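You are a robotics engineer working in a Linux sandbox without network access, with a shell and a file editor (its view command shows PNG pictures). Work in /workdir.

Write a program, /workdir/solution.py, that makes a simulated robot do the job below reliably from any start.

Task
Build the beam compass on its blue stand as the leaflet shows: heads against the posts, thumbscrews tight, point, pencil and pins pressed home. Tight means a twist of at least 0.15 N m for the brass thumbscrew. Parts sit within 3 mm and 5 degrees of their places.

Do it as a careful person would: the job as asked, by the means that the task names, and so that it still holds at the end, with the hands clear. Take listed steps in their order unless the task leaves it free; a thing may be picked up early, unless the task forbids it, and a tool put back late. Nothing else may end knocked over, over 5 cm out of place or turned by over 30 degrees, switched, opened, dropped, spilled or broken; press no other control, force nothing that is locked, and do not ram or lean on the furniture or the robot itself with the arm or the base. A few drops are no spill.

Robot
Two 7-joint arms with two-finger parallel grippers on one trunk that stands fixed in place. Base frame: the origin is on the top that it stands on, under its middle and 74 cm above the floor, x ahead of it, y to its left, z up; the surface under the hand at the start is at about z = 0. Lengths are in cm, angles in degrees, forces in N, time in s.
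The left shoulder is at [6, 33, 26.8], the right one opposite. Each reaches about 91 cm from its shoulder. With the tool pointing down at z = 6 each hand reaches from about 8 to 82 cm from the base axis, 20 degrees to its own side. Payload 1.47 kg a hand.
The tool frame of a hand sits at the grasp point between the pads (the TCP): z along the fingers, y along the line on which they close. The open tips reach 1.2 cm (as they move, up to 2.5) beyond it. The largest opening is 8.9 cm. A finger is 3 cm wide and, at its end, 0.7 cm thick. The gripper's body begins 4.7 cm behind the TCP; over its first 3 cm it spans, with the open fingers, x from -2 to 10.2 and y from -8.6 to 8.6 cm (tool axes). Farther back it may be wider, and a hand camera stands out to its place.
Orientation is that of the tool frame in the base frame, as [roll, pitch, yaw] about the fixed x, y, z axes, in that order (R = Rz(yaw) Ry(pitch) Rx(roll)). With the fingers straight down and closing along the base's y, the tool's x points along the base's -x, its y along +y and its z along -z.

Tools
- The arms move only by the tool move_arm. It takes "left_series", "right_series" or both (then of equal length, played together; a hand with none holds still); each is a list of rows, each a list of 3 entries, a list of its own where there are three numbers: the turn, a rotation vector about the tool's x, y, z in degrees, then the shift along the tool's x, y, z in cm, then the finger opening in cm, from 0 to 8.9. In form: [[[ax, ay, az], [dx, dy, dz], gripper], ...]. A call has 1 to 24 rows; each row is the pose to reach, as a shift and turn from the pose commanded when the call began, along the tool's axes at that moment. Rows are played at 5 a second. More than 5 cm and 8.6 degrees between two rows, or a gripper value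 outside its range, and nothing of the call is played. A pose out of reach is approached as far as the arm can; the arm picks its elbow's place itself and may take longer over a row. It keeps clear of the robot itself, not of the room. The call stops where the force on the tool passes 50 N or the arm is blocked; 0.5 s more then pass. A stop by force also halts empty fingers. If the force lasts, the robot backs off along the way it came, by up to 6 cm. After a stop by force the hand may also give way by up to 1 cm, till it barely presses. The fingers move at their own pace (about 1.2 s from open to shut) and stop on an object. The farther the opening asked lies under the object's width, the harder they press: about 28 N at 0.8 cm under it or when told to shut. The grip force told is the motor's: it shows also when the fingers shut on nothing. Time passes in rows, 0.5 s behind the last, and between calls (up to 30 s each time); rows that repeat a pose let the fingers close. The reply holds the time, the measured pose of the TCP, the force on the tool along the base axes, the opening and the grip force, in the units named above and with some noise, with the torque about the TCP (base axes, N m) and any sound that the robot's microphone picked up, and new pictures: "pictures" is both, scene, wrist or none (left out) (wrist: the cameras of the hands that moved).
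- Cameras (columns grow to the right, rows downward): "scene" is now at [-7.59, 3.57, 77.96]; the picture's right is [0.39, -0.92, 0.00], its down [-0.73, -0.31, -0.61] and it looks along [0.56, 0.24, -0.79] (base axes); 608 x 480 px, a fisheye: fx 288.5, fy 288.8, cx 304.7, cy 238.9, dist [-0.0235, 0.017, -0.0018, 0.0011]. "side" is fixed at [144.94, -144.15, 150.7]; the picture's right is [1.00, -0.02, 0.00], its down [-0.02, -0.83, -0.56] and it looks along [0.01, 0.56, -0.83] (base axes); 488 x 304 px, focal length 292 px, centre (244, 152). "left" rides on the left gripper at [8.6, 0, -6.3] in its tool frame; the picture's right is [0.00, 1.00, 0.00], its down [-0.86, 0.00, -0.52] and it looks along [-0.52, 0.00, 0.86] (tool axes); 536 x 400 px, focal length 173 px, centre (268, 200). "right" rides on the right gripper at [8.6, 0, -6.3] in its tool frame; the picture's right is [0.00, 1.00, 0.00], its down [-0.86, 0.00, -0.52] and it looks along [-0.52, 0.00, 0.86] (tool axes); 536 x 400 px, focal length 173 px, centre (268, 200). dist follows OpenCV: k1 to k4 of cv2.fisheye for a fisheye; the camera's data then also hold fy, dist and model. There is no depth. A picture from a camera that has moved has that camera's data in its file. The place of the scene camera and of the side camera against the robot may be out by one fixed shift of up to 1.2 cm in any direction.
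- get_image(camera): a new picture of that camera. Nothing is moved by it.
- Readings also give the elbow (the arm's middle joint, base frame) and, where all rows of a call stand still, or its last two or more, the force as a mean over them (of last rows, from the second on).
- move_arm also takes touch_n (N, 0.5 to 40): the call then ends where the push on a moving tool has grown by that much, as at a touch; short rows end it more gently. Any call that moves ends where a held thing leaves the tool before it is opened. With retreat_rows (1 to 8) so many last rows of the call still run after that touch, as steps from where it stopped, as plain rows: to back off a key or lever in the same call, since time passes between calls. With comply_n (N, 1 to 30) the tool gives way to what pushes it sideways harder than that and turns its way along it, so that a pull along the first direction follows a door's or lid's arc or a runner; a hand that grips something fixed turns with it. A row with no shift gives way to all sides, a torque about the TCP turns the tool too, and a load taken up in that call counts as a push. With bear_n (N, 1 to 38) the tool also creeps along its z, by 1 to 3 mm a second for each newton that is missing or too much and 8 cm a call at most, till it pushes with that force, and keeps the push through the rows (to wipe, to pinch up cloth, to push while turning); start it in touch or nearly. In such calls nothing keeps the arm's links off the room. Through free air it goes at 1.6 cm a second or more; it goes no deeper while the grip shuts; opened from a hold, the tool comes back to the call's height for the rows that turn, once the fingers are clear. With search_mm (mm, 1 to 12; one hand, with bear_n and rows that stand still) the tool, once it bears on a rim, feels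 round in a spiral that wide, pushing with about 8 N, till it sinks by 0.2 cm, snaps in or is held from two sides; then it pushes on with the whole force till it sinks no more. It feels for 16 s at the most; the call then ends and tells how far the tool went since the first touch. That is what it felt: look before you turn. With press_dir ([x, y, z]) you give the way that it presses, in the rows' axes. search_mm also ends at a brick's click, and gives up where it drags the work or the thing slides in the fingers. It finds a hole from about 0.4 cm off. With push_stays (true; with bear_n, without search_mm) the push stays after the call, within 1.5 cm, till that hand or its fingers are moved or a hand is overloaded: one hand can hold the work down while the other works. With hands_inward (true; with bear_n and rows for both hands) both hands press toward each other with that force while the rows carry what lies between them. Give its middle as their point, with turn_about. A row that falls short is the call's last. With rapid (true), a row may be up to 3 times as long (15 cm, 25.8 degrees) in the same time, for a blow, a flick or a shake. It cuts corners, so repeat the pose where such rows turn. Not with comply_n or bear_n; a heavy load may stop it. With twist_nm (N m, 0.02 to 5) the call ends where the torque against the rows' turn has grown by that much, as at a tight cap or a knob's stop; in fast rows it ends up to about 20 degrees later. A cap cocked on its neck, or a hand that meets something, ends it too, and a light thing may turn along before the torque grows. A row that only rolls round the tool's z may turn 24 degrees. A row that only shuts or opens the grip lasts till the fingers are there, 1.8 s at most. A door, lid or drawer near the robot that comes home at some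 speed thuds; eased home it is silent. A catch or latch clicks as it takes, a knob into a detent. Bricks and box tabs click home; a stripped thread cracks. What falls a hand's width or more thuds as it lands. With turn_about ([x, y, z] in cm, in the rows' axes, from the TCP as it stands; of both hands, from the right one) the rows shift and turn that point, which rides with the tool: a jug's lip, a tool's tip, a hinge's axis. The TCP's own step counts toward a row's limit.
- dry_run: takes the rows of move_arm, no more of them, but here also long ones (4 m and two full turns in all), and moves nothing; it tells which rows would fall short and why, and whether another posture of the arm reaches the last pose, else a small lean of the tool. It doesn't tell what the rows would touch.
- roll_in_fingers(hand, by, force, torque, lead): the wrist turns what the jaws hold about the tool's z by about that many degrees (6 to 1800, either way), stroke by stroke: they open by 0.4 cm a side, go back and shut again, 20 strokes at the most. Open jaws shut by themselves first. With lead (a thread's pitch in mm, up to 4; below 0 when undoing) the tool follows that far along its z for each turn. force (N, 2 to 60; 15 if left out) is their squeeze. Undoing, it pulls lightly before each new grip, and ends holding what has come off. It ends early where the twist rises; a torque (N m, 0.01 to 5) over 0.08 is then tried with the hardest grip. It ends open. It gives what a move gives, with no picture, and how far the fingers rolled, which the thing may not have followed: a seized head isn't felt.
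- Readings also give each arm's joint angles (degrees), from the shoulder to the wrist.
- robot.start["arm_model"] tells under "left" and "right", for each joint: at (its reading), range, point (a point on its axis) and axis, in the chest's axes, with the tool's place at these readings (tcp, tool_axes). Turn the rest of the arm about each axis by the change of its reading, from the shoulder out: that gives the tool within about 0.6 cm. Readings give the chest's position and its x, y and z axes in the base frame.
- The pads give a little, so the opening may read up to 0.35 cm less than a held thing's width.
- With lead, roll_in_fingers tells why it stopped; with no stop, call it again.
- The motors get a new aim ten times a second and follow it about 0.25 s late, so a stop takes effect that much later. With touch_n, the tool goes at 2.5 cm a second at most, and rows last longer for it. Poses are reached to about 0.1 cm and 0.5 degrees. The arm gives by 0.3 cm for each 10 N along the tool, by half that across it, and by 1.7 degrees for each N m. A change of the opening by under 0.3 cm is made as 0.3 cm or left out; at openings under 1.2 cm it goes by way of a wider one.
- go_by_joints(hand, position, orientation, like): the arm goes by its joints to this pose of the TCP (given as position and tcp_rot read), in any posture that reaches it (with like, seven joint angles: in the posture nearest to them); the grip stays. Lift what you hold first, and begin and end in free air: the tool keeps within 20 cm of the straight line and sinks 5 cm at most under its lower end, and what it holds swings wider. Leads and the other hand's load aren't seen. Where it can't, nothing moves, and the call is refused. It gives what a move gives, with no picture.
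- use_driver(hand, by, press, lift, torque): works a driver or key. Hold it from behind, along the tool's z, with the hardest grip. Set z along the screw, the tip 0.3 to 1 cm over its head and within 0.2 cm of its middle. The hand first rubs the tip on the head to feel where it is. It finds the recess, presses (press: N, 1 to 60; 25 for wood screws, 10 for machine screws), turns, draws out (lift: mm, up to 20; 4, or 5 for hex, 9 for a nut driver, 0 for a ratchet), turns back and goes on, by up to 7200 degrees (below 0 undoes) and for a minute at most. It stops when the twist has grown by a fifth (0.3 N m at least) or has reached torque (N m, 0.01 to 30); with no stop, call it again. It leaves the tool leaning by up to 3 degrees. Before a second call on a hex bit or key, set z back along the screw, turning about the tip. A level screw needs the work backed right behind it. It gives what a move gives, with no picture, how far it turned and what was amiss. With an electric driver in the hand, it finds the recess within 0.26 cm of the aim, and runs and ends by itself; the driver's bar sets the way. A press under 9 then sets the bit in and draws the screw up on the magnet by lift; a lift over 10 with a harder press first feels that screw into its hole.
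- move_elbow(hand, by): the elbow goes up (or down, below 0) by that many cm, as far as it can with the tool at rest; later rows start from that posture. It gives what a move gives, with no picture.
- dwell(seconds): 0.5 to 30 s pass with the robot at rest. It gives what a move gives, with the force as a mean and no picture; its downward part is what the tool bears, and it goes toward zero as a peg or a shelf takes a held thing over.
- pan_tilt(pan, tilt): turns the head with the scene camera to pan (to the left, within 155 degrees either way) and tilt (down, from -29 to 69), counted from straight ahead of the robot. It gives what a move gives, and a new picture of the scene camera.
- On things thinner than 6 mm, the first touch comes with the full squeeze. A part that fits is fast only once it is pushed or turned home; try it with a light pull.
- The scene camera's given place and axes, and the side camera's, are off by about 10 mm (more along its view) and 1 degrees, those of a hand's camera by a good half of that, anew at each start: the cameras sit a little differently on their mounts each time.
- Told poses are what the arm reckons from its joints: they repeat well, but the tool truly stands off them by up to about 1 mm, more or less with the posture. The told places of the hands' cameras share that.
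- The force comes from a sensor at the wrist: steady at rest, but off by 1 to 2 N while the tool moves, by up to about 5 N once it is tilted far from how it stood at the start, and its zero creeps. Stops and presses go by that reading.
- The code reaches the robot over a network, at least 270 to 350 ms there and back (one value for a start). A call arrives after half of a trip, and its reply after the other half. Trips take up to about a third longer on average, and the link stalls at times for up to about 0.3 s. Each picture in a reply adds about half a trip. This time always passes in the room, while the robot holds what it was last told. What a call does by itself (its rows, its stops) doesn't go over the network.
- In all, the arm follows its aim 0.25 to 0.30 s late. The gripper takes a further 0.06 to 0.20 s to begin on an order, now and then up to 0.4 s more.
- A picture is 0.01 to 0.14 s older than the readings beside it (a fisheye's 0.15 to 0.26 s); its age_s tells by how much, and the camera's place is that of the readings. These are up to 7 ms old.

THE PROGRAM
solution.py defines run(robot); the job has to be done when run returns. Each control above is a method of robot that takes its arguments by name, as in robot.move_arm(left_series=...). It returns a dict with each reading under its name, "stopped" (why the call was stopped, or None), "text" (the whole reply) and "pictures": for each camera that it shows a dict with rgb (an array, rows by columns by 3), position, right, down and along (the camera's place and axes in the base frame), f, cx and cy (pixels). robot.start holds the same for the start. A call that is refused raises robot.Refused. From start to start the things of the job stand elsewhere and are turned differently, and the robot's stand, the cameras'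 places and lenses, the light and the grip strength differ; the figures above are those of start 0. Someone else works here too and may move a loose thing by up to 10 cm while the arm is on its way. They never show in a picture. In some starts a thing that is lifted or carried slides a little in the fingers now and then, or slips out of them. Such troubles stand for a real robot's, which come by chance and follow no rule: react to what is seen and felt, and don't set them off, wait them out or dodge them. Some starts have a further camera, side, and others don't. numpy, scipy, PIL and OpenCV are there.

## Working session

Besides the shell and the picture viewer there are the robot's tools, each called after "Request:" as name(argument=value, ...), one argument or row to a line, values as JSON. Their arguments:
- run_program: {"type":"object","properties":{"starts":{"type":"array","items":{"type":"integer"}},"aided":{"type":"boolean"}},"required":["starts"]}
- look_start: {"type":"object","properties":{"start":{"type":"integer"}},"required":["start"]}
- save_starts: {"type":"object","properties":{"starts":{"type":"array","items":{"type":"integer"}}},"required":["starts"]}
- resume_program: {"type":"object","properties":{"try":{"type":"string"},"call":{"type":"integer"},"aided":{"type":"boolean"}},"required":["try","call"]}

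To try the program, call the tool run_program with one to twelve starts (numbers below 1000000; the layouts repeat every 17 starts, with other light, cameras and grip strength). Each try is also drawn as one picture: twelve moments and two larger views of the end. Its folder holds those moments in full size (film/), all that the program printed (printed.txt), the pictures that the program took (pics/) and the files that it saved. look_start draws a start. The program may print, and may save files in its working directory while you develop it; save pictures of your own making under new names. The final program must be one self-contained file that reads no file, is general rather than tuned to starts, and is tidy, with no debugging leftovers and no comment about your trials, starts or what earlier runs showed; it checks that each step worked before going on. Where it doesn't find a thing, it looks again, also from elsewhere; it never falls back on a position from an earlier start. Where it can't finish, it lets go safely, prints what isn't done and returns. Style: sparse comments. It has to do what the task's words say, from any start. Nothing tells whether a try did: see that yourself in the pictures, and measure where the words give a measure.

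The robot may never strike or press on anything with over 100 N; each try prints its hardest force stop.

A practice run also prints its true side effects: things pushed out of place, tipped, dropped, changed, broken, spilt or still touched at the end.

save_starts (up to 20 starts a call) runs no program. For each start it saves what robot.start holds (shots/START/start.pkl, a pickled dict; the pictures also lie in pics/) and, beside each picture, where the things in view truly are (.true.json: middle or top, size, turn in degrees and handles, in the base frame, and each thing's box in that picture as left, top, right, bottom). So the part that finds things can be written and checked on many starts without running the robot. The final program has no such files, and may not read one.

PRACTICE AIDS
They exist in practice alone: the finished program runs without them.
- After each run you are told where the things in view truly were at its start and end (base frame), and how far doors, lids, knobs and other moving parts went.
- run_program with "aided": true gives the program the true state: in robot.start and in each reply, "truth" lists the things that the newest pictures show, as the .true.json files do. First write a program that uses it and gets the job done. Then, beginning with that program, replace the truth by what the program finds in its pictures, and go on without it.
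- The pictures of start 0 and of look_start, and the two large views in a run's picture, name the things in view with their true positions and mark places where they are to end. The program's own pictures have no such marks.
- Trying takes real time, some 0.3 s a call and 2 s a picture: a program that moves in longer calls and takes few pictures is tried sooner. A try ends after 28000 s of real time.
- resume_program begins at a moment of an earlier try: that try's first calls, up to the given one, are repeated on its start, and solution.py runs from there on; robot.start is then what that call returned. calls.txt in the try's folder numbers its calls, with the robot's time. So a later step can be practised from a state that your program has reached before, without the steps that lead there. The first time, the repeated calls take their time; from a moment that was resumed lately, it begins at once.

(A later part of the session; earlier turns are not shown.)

```bash
cd /workdir && wc -l src/*.py dev/hook.py && cat src/a_geom.py src/b_arm.py
```

```text
  117 src/a_geom.py
  271 src/b_arm.py
  259 src/c_sight.py
  210 src/d_things.py
  300 src/e_hand.py
  378 src/f_job.py
  115 dev/hook.py
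 1650 total
"""Builds the beam compass: beam, heads, thumbscrews, point and pencil, pins.

Lengths are in cm and angles in degrees. A pose is a 4x4 matrix in the base frame.
"""
import contextlib
import itertools
import math

import cv2
import numpy as np
from scipy.sparse.csgraph import dijkstra
from scipy.spatial.transform import Rotation

X, Y, Z = np.eye(3)


class Trouble(Exception):
    """A step did not work out; it may be tried again."""


# ---------------------------------------------------------------- poses

def shift(x=0., y=0., z=0.):
    pose = np.eye(4)
    pose[:3, 3] = x, y, z
    return pose


def turn(vector):
    pose = np.eye(4)
    pose[:3, :3] = cv2.Rodrigues(np.radians(np.asarray(vector, float)))[0]
    return pose


def about(point, vector):
    return shift(*point) @ turn(vector) @ shift(*-point)


def down(yaw, tilt=0., roll=0.):
    """Fingers down, camera toward yaw; tilt raises the camera's side."""
    return turn(Z * yaw) @ turn(X * 180) @ turn(Y * tilt) @ turn(X * roll)


def upright(pose):
    """The pose set level on the table."""
    return shift(*pose[:2, 3]) @ turn(Z * azimuth(pose[:3, 0]))


def inverse(pose):
    return np.linalg.inv(pose)


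def place(pose, points):
    return np.asarray(points, float) @ pose[:3, :3].T + pose[:3, 3]


def step_to(start, goal):
    """Turn and shift from start to goal, along the axes of start."""
    step = inverse(start) @ goal
    return Rotation.from_matrix(step[:3, :3]).as_rotvec(degrees=True), step[:3, 3]


def line(start, goal, cm, degrees):
    spin, move = step_to(start, goal)
    count = max(1, math.ceil(norm(move) / cm), math.ceil(norm(spin) / degrees))
    return [start @ shift(*move * k / count) @ turn(spin * k / count) for k in range(1, count + 1)]


def euler(pose):
    yaw = azimuth(pose[:3, 0])
    rest = turn(Z * -yaw) @ pose
    return [math.degrees(math.atan2(-rest[1, 2], rest[1, 1])), math.degrees(math.atan2(-rest[2, 0], rest[0, 0])), yaw]


def norm(vectors):
    return np.linalg.norm(vectors, axis=-1)


def unit(vectors):
    return vectors / np.maximum(norm(vectors), 1e-9)[..., None]


def azimuth(vector):
    return math.degrees(math.atan2(vector[1], vector[0]))


def angle(a, b):
    return math.degrees(math.acos(np.clip(unit(a) @ unit(b), -1, 1)))


def wrap(degrees):
    return (degrees + 180) % 360 - 180


def block(pose, low, high, round=False):
    """An obstacle, square or round about its z: the pose of its middle and its half sizes."""
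    low, high = np.array(low, float), np.array(high, float)
    return pose @ shift(*(low + high) / 2), np.abs(high - low)[int(round):] / 2


def clearance(balls, blocks):
    """Least gap between balls (..., n, 4: middle and radius) and blocks."""
    least = np.full(balls.shape[:-2], 20.)
    for pose, half in blocks:
        local = np.abs((balls[..., :3] - pose[:3, 3]) @ pose[:3, :3])
        out = (local if len(half) == 3 else np.stack([norm(local[..., :2]), local[..., 2]], -1)) - half
        gap = norm(np.maximum(out, 0)) + np.minimum(out.max(-1), 0) - balls[..., 3]
        least = np.minimum(least, gap.min(-1))
    return least


def carry(poses, balls):
    """Balls (n, 4) of a frame, at each of its poses (..., 4, 4)."""
    middles = balls[:, :3] @ np.swapaxes(poses[..., :3, :3], -1, -2) + poses[..., None, :3, 3]
    return np.concatenate([middles, np.broadcast_to(balls[:, 3:], middles.shape[:-1] + (1,))], -1)


# ---------------------------------------------------------------- arms

OPEN = 8.9
GIVE = np.array([.015, .015, .03])
# Balls (ahead, inward, up, radius) round links 1 to 6, from the shoulder, with all joints at zero.
LINKS = [[(0, 6.5, 0, 6.2), (4.9, 10.9, 0, 1.7), (-4.9, 10.9, 0, 1.7)],
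         [(0, 6.2, 5, 6.4), (0, 6.5, 10, 6.4), (0, 0, 11, 6), (0, 0, 16, 5.5), (0, 0, 21, 5.5)],
         [(3, 2, 26, 5.7), (5.2, 1.5, 29.3, 5.7)],
         [(5.2, -7.2, 29.3, 5.3), (1.3, -7.2, 32.7, 5.2), (-2.5, -6.5, 36, 5.3), (-2.5, 0, 37, 5.2), (-2.5, 0, 43, 5), (-2.5, 0, 49, 5)],
         [(-2.5, -2, 54, 5.5), (-2.5, -4.8, 59, 5.2), (-2.5, -4.8, 63.6, 5.2)],
         [(-2.5, 2, 63.6, 5.2), (-10.1, 0, 61.5, 5.2), (-10.1, 0, 65.5, 5), (-10.1, 0, 70, 4.5)]]
PALM = [(0, 2.5, -7.3, 3.2), (0, -2.5, -7.3, 3.2), (0, 1.5, -12, 4.3), (0, -1.5, -12, 4.3), (0, 0, -16, 4.8),
        (-3.8, 0, -10, 2.7), (9, 0, -7.4, 3), (6, 0, -10.5, 1.6)]


def tip(opening):
    """How far the fingertips reach beyond the TCP."""
    return math.sqrt(5.5 ** 2 - (opening / 2 - .9) ** 2) - 2.95


def hand_balls(opening):
    half, end = opening / 2, tip(opening)
    outline = [(.3, .3, .35), (.3, 1.1, .35), (.6, 2.2, .65), (.7, 3.4, .8), (1.4, 4.8, 1), (2.4, 6.3, 1.2), (3.4, 7.6, 1.4)]
    fingers = [(x * (1.6 - r), y * (half + out), end - back, r)
               for out, back, r in outline for y in (-1, 1) for x in ((-1, -.5, 0, .5, 1) if r < .5 else (-1, 0, 1))]
    return np.array(fingers + PALM)


class Chain:
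    """Kinematics of one arm, for many postures at once."""

    def __init__(self, model, chest):
        self.low, self.high = np.array(model['range'], float).T
        self.low[5] = 0  # the wrist always bends the same way
        self.points, self.axes = np.array(model['point']) + chest, unit(np.array(model['axis'], float))
        self.tool = shift(*np.array(model['tcp']) + chest)
        self.tool[:3, :3] = Rotation.from_matrix(np.array(model['tool_axes']).T).as_matrix()
        self.twists = np.zeros((7, 4, 4))
        self.twists[:, :3, :3] = np.cross(np.eye(3), self.axes[:, None])
        self.twists[:, :3, 3] = np.cross(self.points, self.axes)
        self.zero = np.array(model['at'], float)
        upright = self.links(np.zeros(7))
        shoulder = place(upright[0], self.points[1])
        mirror = np.array([1, -np.sign(shoulder[1]), 1, 1])
        self.balls = [carry(inverse(link) @ shift(*shoulder), np.array(balls) * mirror)
                      for link, balls in zip(upright, LINKS)]

    def links(self, joints):
        angles = np.radians(joints - self.zero)[..., None, None]
        frames = np.eye(4) + np.sin(angles) * self.twists + (1 - np.cos(angles)) * (self.twists @ self.twists)
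        for k in range(1, 7):
            frames[..., k, :, :] = frames[..., k - 1, :, :] @ frames[..., k, :, :]
        return frames

    def pose(self, joints):
        return self.links(joints)[..., 6, :, :] @ self.tool

    def body(self, joints):
        frames = self.links(joints)
        return np.concatenate([carry(frames[..., k, :, :], balls) for k, balls in enumerate(self.balls)], -2)

    def solve(self, pose, joints, rounds):
        """Least joint motion toward the pose; also tells which postures got there."""
        joints = joints.copy()
        for _ in range(rounds):
            frames = self.links(joints)
            tool = frames[:, 6] @ self.tool
            axes = np.einsum('nkij,kj->nki', frames[..., :3, :3], self.axes)
            points = np.einsum('nkij,kj->nki', frames[..., :3, :3], self.points) + frames[..., :3, 3]
            spin = np.cross(tool[:, :3, :3], pose[:3, :3], axisa=1, axisb=0).sum(1) / 2
            error = np.hstack([pose[:3, 3] - tool[:, :3, 3], 20 * spin])
            jacobian = np.concatenate([np.cross(axes, tool[:, None, :3, 3] - points), 20 * axes], -1)
            square = np.swapaxes(jacobian, 1, 2) @ jacobian + .3 * np.eye(6)
            change = np.degrees(jacobian @ np.linalg.solve(square, error[..., None]))[..., 0]
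            joints += change / np.maximum(1, np.abs(change).max(1) / 25)[:, None]
        return joints, np.abs(self.pose(joints) - pose).max((1, 2)) < .02

    def postures(self, pose, near):
        seeds = [[j1, j2, j3, 115, j5, j6, j7]
                 for j1, j2, j3 in ((20, 0, 0), (45, -5, -25), (70, -20, -50), (95, -35, -70), (120, -45, -80),
                                    (145, -45, -100), (60, 30, -45), (85, 30, -75))
                 for j5, j6 in ((0, 70), (90, 80), (-90, 80), (0, 130)) for j7 in (-120, 0, 120)]
        joints, good = self.solve(pose, np.array(seeds + [near], float), 30)
        joints = wrap(joints[good])
        joints = joints[(self.margin(joints) > 3) & (joints[:, 0] > 15)]
        return joints[np.unique(np.round(joints / 12), axis=0, return_index=True)[1]]

    def margin(self, joints):
        return np.minimum(joints - self.low, self.high - joints).min(-1)


class Arm:
    def __init__(self, robot, side, world):
        self.robot, self.side, self.world = robot, side, world
        self.sign = 1 if side == 'left' else -1
        self.home = shift(40, 38 * self.sign, 28) @ down(0)
        self.chain = Chain(robot.start['arm_model'][side], np.array(robot.start['chest position']))
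        self.load, self.other, self.snapped = np.zeros((0, 4)), None, False
        self.read(robot.start)
        self.opening = OPEN

    def read(self, reply):
        self.reply = reply
        self.pose = shift(*reply[self.side + '_position'])
        self.pose[:3, :3] = Rotation.from_euler('xyz', reply[self.side + '_tcp_rot'], degrees=True).as_matrix()
        self.joints = np.array(reply[self.side + '_joint angles'], float)
        self.force = np.array(reply[self.side + '_contact_force'], float)
        self.width, self.aim = reply[self.side + '_width'], self.pose
        self.snapped |= 'snap' in str(reply.get('heard'))
        return reply

    def play(self, poses, **options):
        """Rows count from the commanded pose, so that is tracked beside the measured one."""
        rows = [[*(part.tolist() for part in step_to(self.aim, pose)), self.opening] for pose in poses]
        stopped = self.read(self.robot.move_arm(**{self.side + '_series': rows}, **options))['stopped']
        spin, move = step_to(poses[-1], self.pose)
        trust = 1 if stopped or 'bear_n' in options or 'comply_n' in options or norm(move) > .2 or norm(spin) > 1 else .3
        self.aim = poses[-1] @ shift(*move * trust) @ turn(spin * trust)
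        return stopped

    def move(self, goal, cm=3., hold=1, **options):
        """Straight to the goal; tells why it stopped early, if it did."""
        while True:
            poses = line(self.aim, goal, cm, 7.5) + [goal] * hold
            stopped = self.play(poses[:24], **options)
            if stopped or len(poses) <= 24:
                return stopped

    def go(self, goal, cm=3.):
        stopped = self.move(goal, cm)
        if stopped:
            raise Trouble(f'the {self.side} hand was stopped: {stopped}')

    def settle(self, goal, cm=2.):
        for _ in range(3):
            self.go(goal, cm)
            spin, move = step_to(self.pose, goal)
            if norm(move) < .07 and norm(spin) < .35:
                return
        if norm(move) > .3 or norm(spin) > 2:
            raise Trouble(f'the {self.side} hand falls short of its aim')

    def grip(self, opening):
        rows = 2 + math.ceil(abs(opening - self.width) * .7)
        self.opening = float(opening)
        self.play([self.aim] * rows)

    def touch(self, at, above=1.):
        """Lowers the fingertips till they meet something; tells how far above the pose they end."""
        self.settle(shift(z=above) @ at)
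        self.move(shift(z=-.7) @ at, cm=.12, touch_n=3)
        return (self.pose - at)[2, 3]

    def bear(self, newtons, poses, way=-Z, **options):
        stopped = self.play(poses, bear_n=newtons, press_dir=(way @ self.aim[:3, :3]).tolist(), **options)
        if not stopped:
            self.aim = self.aim @ shift(*-(self.force @ self.aim[:3, :3]) * GIVE)
        return stopped

    def balls(self, poses):
        return carry(poses, np.vstack([hand_balls(self.opening), self.load]))

    def obstacles(self):
        other, half = self.other, self.other.opening / 2 + 1
        balls = np.vstack([other.chain.body(other.joints), other.balls(other.pose)])
        return (self.world.blocks() + [block(other.pose, (-1.6, -half, -6), (1.6, half, 2.6))]
                + [(shift(*ball[:3]), np.full(3, ball[3])) for ball in balls if ball[3] > 1.05])

    def strain(self, joints, blocks):
        """Cost of postures: near a joint's limit, folded up, or close to something."""
        room = clearance(self.chain.body(joints), blocks)
        margin = self.chain.margin(joints)
        return (np.maximum(0, 25 - margin) ** 2 / 8 + np.maximum(0, joints[..., 3] - 145) / 2
                + 8 * np.maximum(0, 4 - room) ** 2 + 1000 * ((room < 0) | (margin < 4)))

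    def follow(self, joints, poses, blocks):
        """The worst cost on the way of straight moves through the poses, for each posture at the first."""
        track, lost = [joints], np.zeros(len(joints), bool)
        for start, goal in zip(poses, poses[1:]):
            for pose in line(start, goal, 4, 12):
                joints, good = self.chain.solve(pose, joints, 4)
                track.append(joints)
                lost |= ~good
        return self.strain(np.array(track), blocks).max(0) + 1000 * lost

    def options(self, poses, blocks):
        """Postures at the first pose from which the others can be reached, best first."""
        joints = self.chain.postures(poses[0], self.joints)
        if not len(joints):
            return joints, np.zeros(0)
        cost = self.follow(joints, poses, blocks) + (np.abs(joints[:, 0] - 80) + np.abs(joints[:, 2] + 55)) / 15
        order = np.argsort(cost)
        return joints[order], cost[order]

    def effort(self, *poses):
        return min(self.options(poses, self.obstacles())[1], default=1000.)

    def risk(self, track, blocks):
        """Cost of a run of postures for what it passes closely; near its ends, no more room is asked than they have."""
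        poses = self.chain.pose(track)
        gone = np.cumsum(norm(np.diff(poses[:, :3, 3], axis=0, prepend=poses[:1, :3, 3])))
        rooms = np.array([clearance(self.chain.body(track)[:, len(LINKS[0]):], blocks), clearance(self.balls(poses), blocks)])
        due = np.minimum(rooms[:, :1] + gone / 10, rooms[:, -1:] + (gone[-1] - gone) / 10)
        hit = rooms[0].min() < min(.5, due[0].min() - .5) or (rooms[1] < np.minimum(1.2, due[1] - .3)).any()
        return 4 * ((np.minimum(3, due) - rooms).max(1).clip(0) ** 2).sum() + 1000 * hit

    def route(self, goals, costs, blocks):
        """Postures that lead clear of everything to the best of the goals."""
        ends = np.vstack([self.joints, goals])
        raised = [self.chain.solve(shift(z=rise) @ self.chain.pose(joints), joints[None], 6)[0][0]
                  for joints in ends for rise in (6, 15)]
        stops = np.array(raised + [(80, -15, -65, j4, -15, 65, j7) for j4 in (105, 130) for j7 in (-120, 0, 120)])
        room = np.minimum(clearance(self.chain.body(stops), blocks), clearance(self.balls(self.chain.pose(stops)), blocks))
        nodes = np.vstack([ends, stops[(room > 2) & (self.chain.margin(stops) > 4)]])
        spans = np.abs(nodes[:, None] - nodes).max(-1)
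        lengths, checked = 2 + spans / 15, set()
        while True:
            totals, before = dijkstra(lengths, indices=0, return_predecessors=True)
            way = [1 + np.argmin(totals[1:len(ends)] + costs)]
            if totals[way[0]] >= 1000:
                raise Trouble(f'the {self.side} arm finds no free way')
            while way[0]:
                way.insert(0, before[way[0]])
            fresh = set(zip(way, way[1:])) - checked
            if not fresh:
                return nodes[way[1:]]
            for a, b in fresh:
                lengths[a, b] += self.risk(np.linspace(nodes[a], nodes[b], 3 + int(spans[a, b] / 3)), blocks)
            checked |= fresh

    def swing(self, posture, pose=None):
        """By the joints, in steps so short that the robot takes the direct way."""
        path = self.chain.pose(np.linspace(self.joints, posture, 21))
        places, pose = path[:, :3, 3], path[-1] if pose is None else pose
        if (norm(places - np.linspace(places[0], places[-1], 21)).max() < 13
                and places[[0, -1], 2].min() - places[:, 2].min() < 3):
            with contextlib.suppress(self.robot.Refused):
                self.read(self.robot.go_by_joints(hand=self.side, position=pose[:3, 3].tolist(), orientation=euler(pose),
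                                                  like=posture.tolist()))
                if self.reply['stopped']:
                    raise Trouble(f'the {self.side} arm was stopped: {self.reply["stopped"]}')
                if norm(self.chain.body(self.joints) - self.chain.body(posture)).max() > 10:
                    raise Trouble(f'the {self.side} arm has taken another posture')
                self.aim = pose
                return
        if np.abs(posture - self.joints).max() < 20:
            return self.go(pose)
        self.swing((self.joints + posture) / 2)
        self.swing(posture, pose)

    def reach(self, *poses):
        """Through free air to the first pose, in a posture that suits the moves to the others."""
        blocks = self.obstacles()
        goals, costs = self.options(poses, blocks)
        if not len(goals) or costs[0] >= 1000:
            raise Trouble(f'the {self.side} arm does not reach there')
        straight = np.array([self.pose] + line(self.pose, poses[0], 1.5, 6))
        room = clearance(self.balls(straight), blocks)
        if (len(straight) < 9 and self.joints[0] > 30 and room.min() > min(1.5, room[[0, -1]].min() - .1)
                and self.follow(self.joints[None], (self.pose,) + poses, blocks)[0] < costs[0] + 2):
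            return self.go(poses[0])
        count = min(8, (costs < costs[0] + 40).sum())
        *stops, goal = self.route(goals[:count], costs[:count], blocks)
        for posture in stops:
            self.swing(posture)
        self.swing(goal, poses[0])

    def park(self):
        if np.abs(self.pose - self.home).max() > .5:
            self.reach(self.home)
```

```bash
cd /workdir && cat src/c_sight.py src/d_things.py
```

```text
# ---------------------------------------------------------------- shapes

def circle(radius, z, x=0., y=0.):
    angles = np.arange(24) * math.pi / 12
    return np.column_stack([x + radius * np.cos(angles), y + radius * np.sin(angles), np.full(24, z)])


def rod(colour, radius, low, high, foot=None):
    return colour, circle(foot or radius, low), circle(radius, high)


def box(colour, low, high):
    corners = [(low[0], low[1]), (high[0], low[1]), (high[0], high[1]), (low[0], high[1])]
    return colour, *(np.array([(x, y, z) for x, y in corners], float) for z in (low[2], high[2]))


def facing(rim):
    return unit(np.cross(rim[1] - rim[0], rim[2] - rim[1]))


def behind(planes, eye, points, grow):
    slope = (points - eye) @ planes[:, :3].T + 1e-9
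    crossing = (planes[:, 3] + grow - planes[:, :3] @ eye) / slope
    return np.where(slope < 0, crossing, 0).max(1) < np.where(slope > 0, crossing, 1).min(1).clip(None, 1)


class Shape:
    """Convex solids (colour, lower rim, upper rim) and flat marks (colour, rim), with points along their edges."""

    def __init__(self, solids, marks=(), step=.2):
        edges, self.planes = [], []
        for colour, lower, upper in solids:
            middle = (lower + upper).mean(0) / 2
            faces = np.vstack([unit(np.cross(np.roll(lower, -1, 0) - lower, upper - lower)), facing(lower), facing(upper)])
            anchors = np.vstack([lower, lower[0], upper[0]])
            faces *= np.sign(((anchors - middle) * faces).sum(1))[:, None]
            self.planes.append(np.column_stack([faces, (faces * anchors).sum(1)]))
            for k in range(len(lower)):
                before = (k - 1) % len(lower)
                edges += [(lower[before], lower[k], faces[before], faces[-2], middle, colour),
                          (upper[before], upper[k], faces[before], faces[-1], middle, colour),
                          (lower[k], upper[k], faces[before], faces[k], middle, colour)]
        for colour, rim in marks:
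            edges += [(rim[k - 1], rim[k], facing(rim), -facing(rim), rim.mean(0), colour) for k in range(len(rim))]
        counts = np.array([math.ceil(norm(edge[1] - edge[0]) / step) for edge in edges])
        start, end, self.face, self.back, self.middle, self.colour = (np.repeat(column, counts, 0) for column in zip(*edges))
        self.span = (end - start) / np.repeat(counts, counts)[:, None]
        self.points = start + self.span * np.concatenate([np.arange(count) + .5 for count in counts])[:, None]
        fold = (self.face * self.back).sum(1)
        self.sharp, self.weight = np.abs(fold) < .7, np.where(fold < -.99, 3, 1)
        self.hulls = [np.vstack(solid[1:]) for solid in solids]
        self.corners = np.vstack(self.hulls)
        self.centre = (self.corners.min(0) + self.corners.max(0)) / 2
        self.open = ~self.inside(self.points + unit(self.face + self.back) * .03, .005)

    def blocks(self, pose):
        return [block(pose, hull.min(0), hull.max(0), len(hull) > 8) for hull in self.hulls]

    def balls(self):
        balls = []
        for hull in self.hulls:
            half = np.ptp(hull, axis=0) / 2
            axis = np.eye(3)[half.argmax()] * half
            radius = norm(half - axis)
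            balls += [(*hull.mean(0) + axis * share, radius) for share in np.linspace(-.8, .8, int(half.max() / radius) + 2)]
        return np.array(balls)

    def inside(self, points, depth):
        return np.any([(points @ planes[:, :3].T < planes[:, 3] - depth).all(1) for planes in self.planes], 0)

    def outline(self, eye):
        """Indices of the points seen from the eye, and which of them border a solid or a mark."""
        face, back = (((eye - self.points) * normals).sum(1) > 0 for normals in (self.face, self.back))
        seen = np.flatnonzero(self.open & ((face != back) | (face & self.sharp)))
        for planes in self.planes:
            seen = seen[~behind(planes, eye, self.points[seen], -.02)]
        return seen, (face != back)[seen]


def fingers(width):
    half, end = max(width, 0) / 2, tip(np.clip(width, 0, OPEN))
    rims = [box('', (-1.55, half + near, end - back), (1.55, half + far, 0))[1]
            for near, far, back in ((0, .75, 0), (0, 1.9, 3.9), (.6, 3.2, 5), (2.5, 6, 8.5))]
    return Shape([('', a * (1, side, 1), b * (1, side, 1)) for a, b in zip(rims, rims[1:]) for side in (-1, 1)], step=9)


# ---------------------------------------------------------------- pictures

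def ramp(values, none, full):
    return np.clip((values - none) / (full - none), 0, 1)


def sample(image, pixels):
    pixels = pixels.astype(np.float32)
    return cv2.remap(image, pixels[..., 0], pixels[..., 1], cv2.INTER_LINEAR, borderMode=cv2.BORDER_REPLICATE)


# How well a pixel suits a material, from its redness, blueness and lightness against the board's.
COLOURS = {
    'blue': lambda r, b, l: ramp(b - r - np.minimum(l, 0) / 4, .25, .55),
    'wood': lambda r, b, l: ramp(b - r, .45, .1),
    'paper': lambda r, b, l: ramp(b - r, 0, .2),
    'pale': lambda r, b, l: ramp(l, -1.2, .6) * ramp(b - r, .6, .35) * 2.5,
    'red': lambda r, b, l: ramp(r + b / 2, .15, .3),
    'dark': lambda r, b, l: ramp(r + .7 * b - .04 * l, .05, .13) * ramp(r + b / 2, .33, .23) * ramp(r, -.05, .05) * ramp(l, -.1, -.4),
    'brass': lambda r, b, l: ramp(b + r, -.06, -.3),
    'black': lambda r, b, l: ramp(b - r - l / 3, 0, .6) * ramp(b - r, .55, .4) * ramp(l, -.1, -.5),
    'pencil': lambda r, b, l: ramp(r + b, .08, .3) * ramp(b, .1, .35),
    'steel': lambda r, b, l: ramp(b - r, 0, .25) * ramp(b - r, .6, .45),
    'hole': lambda r, b, l: ramp(l, .5, -3) * 4,
}


class Shot:
    """A picture of a hand's camera, with the things that may block its view."""

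    def __init__(self, arm, picture, screens=()):
        self.arm, self.hand, self.f = arm, arm.pose, picture['f']
        self.middle = np.array([picture['cx'], picture['cy']]) - .5
        self.rgb = cv2.GaussianBlur(picture['rgb'].astype(np.float32), (0, 0), .6)
        self.maps, self.screens = {}, []
        for shape, pose in [(fingers(arm.width), self.hand), *screens]:
            for planes, hull in list(zip(shape.planes, shape.hulls))[shape is BOARD:]:
                pixels = self.pixels(place(pose, hull))
                self.screens.append((shape, inverse(pose), planes, pixels.min(0) - 15, pixels.max(0) + 15))
        red, green, blue = cv2.split(cv2.GaussianBlur(np.log(picture['rgb'].astype(np.float32) + 6), (0, 0), .8))
        tint = np.dstack([red - green, blue - green, green])
        board = np.mgrid[30:59:2, -36:37:2, 1:2].reshape(3, -1).T
        board = board[self.sees(board)]
        if len(board) > 40:
            seen = sample(tint, self.pixels(board)[None])[0]
            warm = seen[seen[:, 0] - seen[:, 1] > np.percentile(seen[:, 0] - seen[:, 1], 75) - .15]
            arm.board = np.append(np.median(warm[:, :2], 0), np.percentile(warm[:, 2], 65))
        self.tint = cv2.split(tint - arm.board.astype(np.float32))

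    @property
    def camera(self):
        return self.hand @ self.arm.camera

    def map(self, colour):
        if colour not in self.maps:
            self.maps[colour] = COLOURS[colour](*self.tint).astype(np.float32)
        return self.maps[colour]

    def pixels(self, points):
        local = place(inverse(self.camera), points)
        return local[..., :2] / np.maximum(local[..., 2:], .01) * self.f + self.middle

    def sees(self, points, but=None):
        pixels, eye = self.pixels(points), self.camera[:3, 3]
        seen = ((pixels > 4) & (pixels < (self.rgb.shape[1] - 5, self.middle[1] + .72 * self.f))).all(1)
        least, most = pixels[seen].min(0, initial=1e9), pixels[seen].max(0, initial=-1e9)
        for shape, back, planes, low, high in self.screens:
            if shape is not but and low[0] < most[0] and low[1] < most[1] and high[0] > least[0] and high[1] > least[1]:
                seen[seen] = ~behind(planes, place(back, eye), place(back, points[seen]), .1)
        return seen

    def share(self, shape, pose):
        return self.sees(place(pose, shape.points[::7]), shape).mean()

    def streaks(self, shape, colour, length, breadth, z, count):
        """The clearest patches of this colour and size at height z on the table: (clearness, place, direction)."""
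        cell = .25
        grid = np.stack(np.meshgrid(np.arange(10, 64, cell), np.arange(-62, 62, cell), [z], indexing='ij'), -1)[:, :, 0]
        seen = self.sees(grid[2::4, 2::4].reshape(-1, 3), shape).reshape(len(grid) // 4, -1).repeat(4, 0).repeat(4, 1)
        plan = sample(self.map(colour), np.clip(self.pixels(grid), -1, 1e3))
        disc = cv2.getStructuringElement(cv2.MORPH_ELLIPSE, (int(breadth / cell) * 2 + 1,) * 2)
        plan = ramp(cv2.morphologyEx(plan, cv2.MORPH_TOPHAT, disc), .05, .3 if colour == 'pale' else .7) * seen
        radius = int(length / cell / 2) + 10
        offsets = np.mgrid[-radius:radius + 1, -radius:radius + 1].transpose(1, 2, 0) * cell
        best, heading = np.zeros(plan.shape), np.zeros(plan.shape)
        for yaw in np.linspace(0, 180, int(2 * length + 2), endpoint=False):
            along, across = np.abs(offsets @ turn(Z * yaw)[:2, :2]).transpose(2, 0, 1)
            body = ramp(along, length / 2 + cell, length / 2) * np.exp(-4.5 * (across / breadth) ** 2)
            beyond = np.maximum(along - length / 2, across - breadth / 2)
            rim = ((beyond > .5) & (beyond < 1.5)) * (1 + 2 * (across < breadth / 2))
            response = cv2.filter2D(plan, -1, body / body.sum() - 1.5 * rim / rim.sum())
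            heading[response > best], best = yaw, np.maximum(best, response)
        peaks = (best == cv2.dilate(best, np.ones((13, 13)))) & (best > .1)
        return sorted(zip(best[peaks], grid[peaks], heading[peaks]), key=lambda streak: -streak[0])[:count]

    def edges(self, shape, pose, reach):
        """For each edge point in view: its place, the pixels it moves per cm, the offset, clearness and length of its match."""
        camera = self.camera
        seen, border = shape.outline(place(inverse(pose), camera[:3, 3]))
        free = self.sees(place(pose, shape.points[seen]), shape)
        seen, border = seen[free], border[free]
        if not len(seen):
            return np.zeros((0, 3)), np.zeros((0, 3)), *np.zeros((3, 0))
        points = place(pose, shape.points[seen])
        pixels = self.pixels(points)
        along = self.pixels(points + shape.span[seen] @ pose[:3, :3].T * .01) - pixels
        out = unit(along[:, ::-1] * (1, -1) * 1e3)
        out *= np.sign(((pixels - self.pixels(place(pose, shape.middle[seen]))) * out).sum(1))[:, None]
        offsets = np.arange(-round(4 * reach) - 5, round(4 * reach) + 5.5) / 2
        grid = pixels[:, None] + offsets[:, None] * out[:, None]
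        side = out[:, None, ::-1] * (.7, -.7)
        rgb = (sample(self.rgb, grid + side) + sample(self.rgb, grid - side)) / 2
        slope = norm(rgb[:, 4:-2] - rgb[:, 2:-4])
        contrast = slope / (norm(rgb[:, 6:] + rgb[:, :-6]) / 2 + 30)
        clear = contrast / (contrast + .04) * np.where(border, 1, .4)[:, None]
        for colour in set(shape.colour[seen][border]):
            rows = border & (shape.colour[seen] == colour)
            suits = sample(self.map(colour), grid[rows])
            clear[rows] *= .25 + .75 * ramp(suits[:, :-6] - suits[:, 6:], 0, .4)
        before, peak, after = slope[:, :-2], slope[:, 1:-1], slope[:, 2:]
        where = offsets[4:-4] + (after - before) / np.maximum(2 * peak - before - after, 1e-3) / 4
        clear = clear[:, 1:-1] * (peak >= before) * (peak > after)
        best = np.arange(len(seen)), (clear * np.exp(-.5 * (where / reach) ** 2)).argmax(1)
        depth = (points - camera[:3, 3]) @ camera[:3, 2]
        rate = np.column_stack([out * self.f, -((pixels - self.middle) * out).sum(1)]) / depth[:, None] @ camera[:3, :3].T
        length = norm(along) * np.where(border, 100, 40) * shape.weight[seen]
        return points, rate, np.where(clear[best] > 0, where[best], 0), clear[best], length


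def support(shape, pose, shots):
    """Length of the edges in view that lie on edges of the pictures, and of all in view."""
    offset, clear, length = np.hstack([shot.edges(shape, pose, 1)[2:] for shot in shots])
    return (clear * np.exp(-.5 * (offset / .8) ** 2)) @ length, length.sum()


def match(shape, pose, shots):
    matched, total = support(shape, pose, shots)
    return matched / (total + 10)


def likeliest(shape, poses, shots):
    return sorted(poses, key=lambda pose: np.dot(support(shape, pose, shots), (-1, .25)))


def fit(shape, pose, shots, doubt, reaches=(4, 3, 2, 1.5, 1, 1), axes=np.eye(4), camera=None):
    """Moves the pose onto the pictures' edges. doubt: how far it may be off along and about the axes (cm, degrees).

    With camera (doubts of the same kind) the camera's seat on the hand is corrected as well.
    """
    frame = shift(*place(pose, shape.centre) - axes[:3, 3]) @ axes
    arm, seat, start = shots[0].arm, shots[0].arm.camera, inverse(frame) @ pose
    stiffness = np.diag(1 / np.array([*doubt, *(camera or ())], float) ** 2)
    change = np.zeros(len(stiffness))
    for reach in reaches:
        rows = []
        for shot in shots:
            points, rate, offset, clear, length = shot.edges(shape, pose, reach)
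            frames = [(frame @ shift(*change[:3]), rate)] + [(shot.camera, -rate)] * bool(camera)
            rows.append(np.column_stack([part @ about[:3, :3] for about, push in frames
                                         for part in (push, np.radians(np.cross(points - about[:3, 3], push)))]
                                        + [offset, clear * length]))
        rows = np.vstack(rows)
        slopes, offset, step = rows[:, :-2], rows[:, -2], np.zeros(len(change))
        for _ in range(4):
            weighted = slopes.T * rows[:, -1] / (1 + ((offset - slopes @ step) / (.45 * reach)) ** 2) ** 2 / reach ** 2
            step = np.linalg.solve(weighted @ slopes + stiffness, weighted @ offset - stiffness @ change)
        change += step
        pose = frame @ shift(*change[:3]) @ turn(change[3:6]) @ start
        if camera:
            arm.camera = seat @ shift(*change[6:9]) @ turn(change[9:])
    return pose


# ---------------------------------------------------------------- the things

def pair(colour, low, high):
    return [box(colour, np.multiply(low, (1, side, 1)), np.multiply(high, (1, side, 1))) for side in (-1, 1)]


def window(half, y, low, high):
    return np.array([(-half, y, low), (half, y, low), (half, y, high), (-half, y, high)])


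def head_shape(colour, bore):
    return Shape([box(colour, (-1.39, -1.49, 0), (3.89, 1.49, 3.6))],
                 [('brass', circle(.56, 3.6)), ('hole', circle(.28, 3.6)), ('hole', circle(bore, 3.6, 2.8)), ('hole', circle(bore, 0, 2.8)),
                  *(('hole', window(.65, side * 1.49, .75, 2.65)) for side in (-1, 1))], .25)


# The stand's frame lies on the table under the key, with y along the beam; the board's frame is alike.
STAND = Shape([box('blue', (-4, -15, 1.3), (5, 15, 2.63)), box('wood', (-.49, -.86, 2.63), (.49, .86, 6.92)),
               *pair('wood', (-1.49, 5.5, 2.63), (1.49, 8.95, 6.64)), *pair('wood', (.63, 5.5, 6.64), (1.49, 8.95, 8.01)),
               *pair('wood', (-1.49, 5.5, 6.64), (-.63, 8.95, 8.01)), *pair('wood', (-1.4, 8.95, 2.63), (2.1, 12.6, 5.63)),
               *pair('wood', (3.51, 8.95, 2.63), (4.38, 12.6, 5.6))], step=.4)
LEVELS = (.9, 2.65, 5.63, 9.5)
HOLDERS = [(-.5, 31, 2.5), (9.5, 31, 1.9), (9.5, 23, 4.3)]
BOARD = Shape([box('pale', (-10.5, -42, 0), (21.5, 42, .9)), *pair('pale', (13.5, 9.7, .9), (16.5, 10.3, 1.8)),
               *(solid for x, y, z in HOLDERS for solid in pair('pale', (x - .88, y - .88, .9), (x + .88, y + .88, z)))], step=.8)
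LEAFLET = Shape([box('paper', (-.3, -21, 0), (0, 21, 29.7))], step=1)
BEAM = Shape([box('pale', (-.6, -15.85, 0), (.6, 15.85, 1.8)),
              *(('pale', window(.6, side * 15.85, 0, 1.8), window(.34, side * 16.2, .25, 1.55)) for side in (-1, 1))],
             [mark for side in (-1, 1) for mark in (('hole', circle(.24, 1.8, 0, side * 14.8)),
                                                    ('hole', place(turn(Z * 90), window(1, side * .6, 0, .4))))], .4)
RED_HEAD, DARK_HEAD = head_shape('red', .39), head_shape('dark', .29)
SCREW = Shape([rod('brass', .27, .04, 2.05), rod('brass', .44, 2.05, 3.15), rod('brass', 1.2, 3.15, 4.17)])
PIN = Shape([rod('black', .25, 0, .87), rod('black', .58, .87, 2), rod('black', .4, 2, 2.18, .58)])
POINT = Shape([rod('steel', .26, 0, .8, .04), rod('steel', .26, .8, 6.25), rod('steel', .58, 6.25, 7.82),
               rod('steel', .45, 7.82, 7.95, .58)])
PENCIL = Shape([rod('wood', .35, 0, 1, .04), rod('pencil', .35, 1, 6.2), rod('brass', .59, 6.2, 6.9), rod('pencil', .54, 6.9, 7.77),
                rod('pencil', .4, 7.77, 7.93, .54)])


class Part:
    """patch: colour, length, breadth and middle of what shows from above.

    scores: the least match that counts as a sighting, and that confirms a known pose.
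    ups: what may point up at rest, the handiest first.
    pinches: middle, closing line and width of each way to hold it, and how far past that middle the fingertips may end.
    """

    def __init__(self, name, side, shape, patch, scores, ups, pinches, holder=None):
        self.name, self.side, self.shape, self.ups, self.pinches, self.holder = name, side, shape, ups, pinches, holder
        (self.colour, self.length, self.breadth, self.spot), (self.least, self.sure) = patch, scores
        self.sign, self.round, self.twin = 1 if side == 'left' else -1, len(shape.hulls[0]) > 8, shape in (SCREW, PIN)
        self.pose, self.grip, self.mounted, self.shows, self.tries = None, None, False, False, 0

    @property
    def place(self):
        return place(self.pose, self.spot)

    @property
    def faint(self):
        return self.sure * .85 ** self.tries

    def resting(self, up, yaw, point, floor):
        pose = turn(Z * yaw) @ turn(unit(np.cross(up, Z) + 1e-6 * Y) * angle(up, Z))
        return shift(*point[:2] - place(pose, self.spot)[:2], floor - place(pose, self.shape.corners)[:, 2].min()) @ pose

    def refine(self, pose, shots, reaches=(3, 2, 1.5, 1, 1)):
        if self.shape is BEAM:
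            return fit(BEAM, pose, shots, (1, 2, 1, 3, .1, 3), reaches, pose)
        return fit(self.shape, pose, shots, (1.5, 1.5, .3, 2, 2, 20), reaches)

    def grips(self, mounting):
        """For each way to turn the hand to the part: the width, the tool's poses in the part's frame and their costs."""
        own = self.shape.blocks(np.eye(4))
        for middle, axis, width, (most, least) in self.pinches[:1] if mounting else self.pinches:
            places = [(x, back) for x in (0, .45, -.45, .9, -.9) for back in (0, .15, .3, .5, .9, 1.3) if most - back >= least]
            for lean, y in itertools.product(range(0, 360, 15), [axis] if self.round else [axis, -axis]):
                z = place(turn(axis * lean), X if axis is Z else -Z)
                hand = shift(*middle)
                hand[:3, :3] = np.column_stack([np.cross(y, z), y, z])
                if not mounting or (hand[2, 0] > .99 and self.round) or lean == 0:
                    poses = np.array([hand @ shift(x, 0, most - back - tip(width)) for x, back in places])
                    costs = [3 * abs(x) + 15 * back / (most - least + .2) + 4 * (hand[1, 0] * self.sign > .5) for x, back in places]
                    yield width, poses, costs + 1000 * (clearance(carry(poses, hand_balls(width)), own) < -.15)


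class Rod(Part):
    """A part that goes into a hole of its base: the hole's mouth, how deep it is set, with what push, and how deep it ends."""

    def belongs(self, base, mouth, entry, push, home):
        self.base, self.mouth, self.entry, self.push, self.home = base, shift(*mouth), entry, push, home
        return self

    @property
    def hole(self):
        return self.base.pose @ self.mouth


def lying(slope):
    return X * math.cos(math.radians(slope)) + Z * math.sin(math.radians(slope))


def make_parts():
    beam = Part('the beam', 'left', BEAM, ('pale', 32, 1.2, (0, 0, .9)), (.38, .25), [Z, X, -X, -Z],
                [((0, 0, .9), X, 1.2, (.6, .2)), ((0, 0, .9), Z, 1.8, (.3, .2))])
    heads, screws, tips, pins = [], [], [], []
    for side, sign, colour, shape, name, insert, shade, scores in (
            ('right', -1, 'dark', DARK_HEAD, 'point', POINT, 'steel', (.42, .11)),
            ('left', 1, 'red', RED_HEAD, 'pencil', PENCIL, 'pencil', (.3, .2))):
        heads.append(Part(f'the {colour} head', side, shape, (colour, 5, 3.5, (1.25, 0, 1.8)), (.5, .35), [Z, Y, -Y, X, -X, -Z],
                          [((1.25, .4 * sign, 1.8), X, 5.3, (1.35, 0)), ((1.25, 0, 1.8), Y, 3, (1.2, -.2))]))
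        screws.append(Rod(f'the {side} thumbscrew', side, SCREW, ('brass', 2.5, 2.4, (0, 0, 3.5)), (.38, .24), [lying(16), -Z],
                          [((0, 0, 3.65), Y, 2.4, (.95, .4)), ((0, 0, 3.65), Z, 1, (-.55, -.75)), ((0, 0, 1), Y, .54, (.7, .3))],
                          HOLDERS[0])
                      .belongs(heads[-1], (0, 0, 3.6), .6, 5, 1))
        tips.append(Rod(f'the {name}', side, insert, (shade, 7, .85, (0, 0, 4.5)), scores, [lying(5)],
                        [((0, 0, 7.1), Y, 1.2, (.6, .2))], HOLDERS[2]).belongs(heads[-1], (2.8, 0, 3.6), 6.05, 2, 6.2))
        pins.append(Rod(f'the {side} pin', side, PIN, ('black', 1.8, 1.2, (0, 0, 1.3)), (.47, .2), [X, -Z],
                        [((0, 0, 1.5), Y, 1.2, (.44, .2)), ((0, 0, 1.2), Z, 2.2, (.44, .2))], HOLDERS[1])
                    .belongs(beam, (0, 14.8 * sign, 1.8), .5, 14, .87))
    return [beam, *heads, *screws, *tips, *pins]


class World:
    """What is known of the table, the board, the stand, the leaflet and the parts."""

    def __init__(self):
        self.board = self.stand = self.leaflet = None
        self.parts = make_parts()

    def things(self, but=()):
        things = [(BOARD, self.board), (STAND, self.stand), (LEAFLET, self.leaflet)]
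        things += [(part.shape, part.pose) for part in self.parts if part.grip is None and part not in but]
        return [(shape, pose) for shape, pose in things if pose is not None]

    def blocks(self, but=(), floors=True):
        base = np.eye(4)
        wall = 63 if self.board is None else self.board[1, 3] + 68.5
        blocks = [block(base, (-50, -99, -9), (64, 99, 0)), block(base, (-50, wall, 0), (99, 199, 99)),
                  block(base, (-50, -99, 0), (-21, 99, 99)), block(base, (-6, -5, 0), (4, 5, 99))]
        if self.leaflet is None:
            blocks += [block(shift(27, 0, .9) @ turn(Y * -30), (-.5, -27, 0), (0, 27, 30)), block(base, (25, -50, 0), (61, 50, 9))]
        blocks += [part for shape, pose in self.things(but) for part in shape.blocks(pose)]
        return [(pose, half) for pose, half in blocks if floors or pose[2, 3] > .8]

    def move_stand(self, pose):
        for part in self.parts:
            if part.mounted:
                part.pose = pose @ inverse(self.stand) @ part.pose
        self.stand = pose

    def floor(self, points):
        top = 0.
        for shape, pose, level in ((BOARD, self.board, .9), (STAND, self.stand, 2.65)):
            local, hull = place(inverse(pose), points)[..., :2], shape.hulls[0][:, :2]
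            top = np.where(((local > hull.min(0)) & (local < hull.max(0))).all(-1), level, top)
        return top

    def holder(self, part):
        x, y, _ = part.holder
        return self.board @ shift(x, y if part.side == 'left' else -y, .9)

    def score(self, part, pose, shots):
        """How well the pictures show the part lying loose at this pose."""
        if part.holder and norm(pose[:3, 3] - self.holder(part)[:3, 3]) < .8 and pose[2, 2] > .99:
            return match(part.shape, pose, shots) * (2 if part.shape is POINT else 1)
        points = place(pose, part.shape.points[::3])
        sunk = np.any([shape.inside(place(inverse(at), points), .2) for shape, at in self.things([part]) if shape is not part.shape], 0)
        share = max(shot.share(part.shape, pose) for shot in shots)
        height = points[:, 2].min() - self.floor(points).min()
        return match(part.shape, pose, shots) * ramp(share, -.2, .7) * ramp(sunk.mean(), .2, 0) * ramp(height, -.9, -.4)

    def grounded(self, part, pose):
        """The pose set down on the floor under it, if it nearly is."""
        points = place(pose, part.shape.points)
        height = (points[:, 2] - self.floor(points)).min()
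        return shift(z=-height) @ pose if abs(height) < .4 else pose

    def guesses(self, part, shots, levels):
        """Groups of poses that the part may have, a group for each place where it seems to be."""
        groups, places = [[self.holder(part)]] if part.holder else [], []
        long, rise = part.shape is BEAM, min(1.8, part.breadth * .6) if part.shape is not BEAM else 1.8
        for shot, level in itertools.product(shots, levels):
            eye = shot.camera[:3, 3]
            for _, point, yaw in shot.streaks(part.shape, part.colour, part.length, part.breadth, level + rise,
                                              6 if part.colour in ('black', 'steel') else 2):
                if all(norm(point - known) > 1.2 for known in places):
                    places.append(point)
                    floors = level + np.array([0, .45, .9]) if long else [self.floor(point) if level < 1 else level]
                    yaws = [yaw + 90] if long else [yaw, yaw + 180] if part.length > 6 else range(0, 360, 45)
                    groups.append([part.resting(up, yaw, point + (eye - point) * (floor - level) / (eye - point)[2], floor)
                                   for floor in floors for up in part.ups
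                                   for yaw in ([0] if part.round and abs(up[2]) > .9 else yaws)])
        return groups

    def sightings(self, part, shots, levels=(.9,), known=()):
        """Poses at which the pictures show the part, with their scores, best first."""
        found = []
        for group in self.guesses(part, shots, levels) + [[pose] for pose in known]:
            point = place(group[0], part.spot)
            if part.twin and (point[1] - self.board[1, 3]) * part.sign < -8:
                continue
            views = sorted(shots, key=lambda shot: norm(shot.camera[:3, 3] - point) / (.1 + shot.share(part.shape, group[0])))[:2]
            rough = likeliest(part.shape, [part.refine(pose, views, (8, 5, 3, 2)) for pose in group], views)
            pose = likeliest(part.shape, [part.refine(pose, views) for pose in rough[:4]], views)[0]
            askew = fit(part.shape, pose, views, (1, 1, 1, 12, 12, 12), (6, 5, 4, 3, 2, 1.5, 1, 1))
            level, leaning = self.score(part, pose, views), .9 * self.score(part, askew, views)
            found.append((leaning, askew) if leaning > 1.12 * level else (level, pose))
        return sorted(found, key=lambda sighting: -sighting[0])
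```

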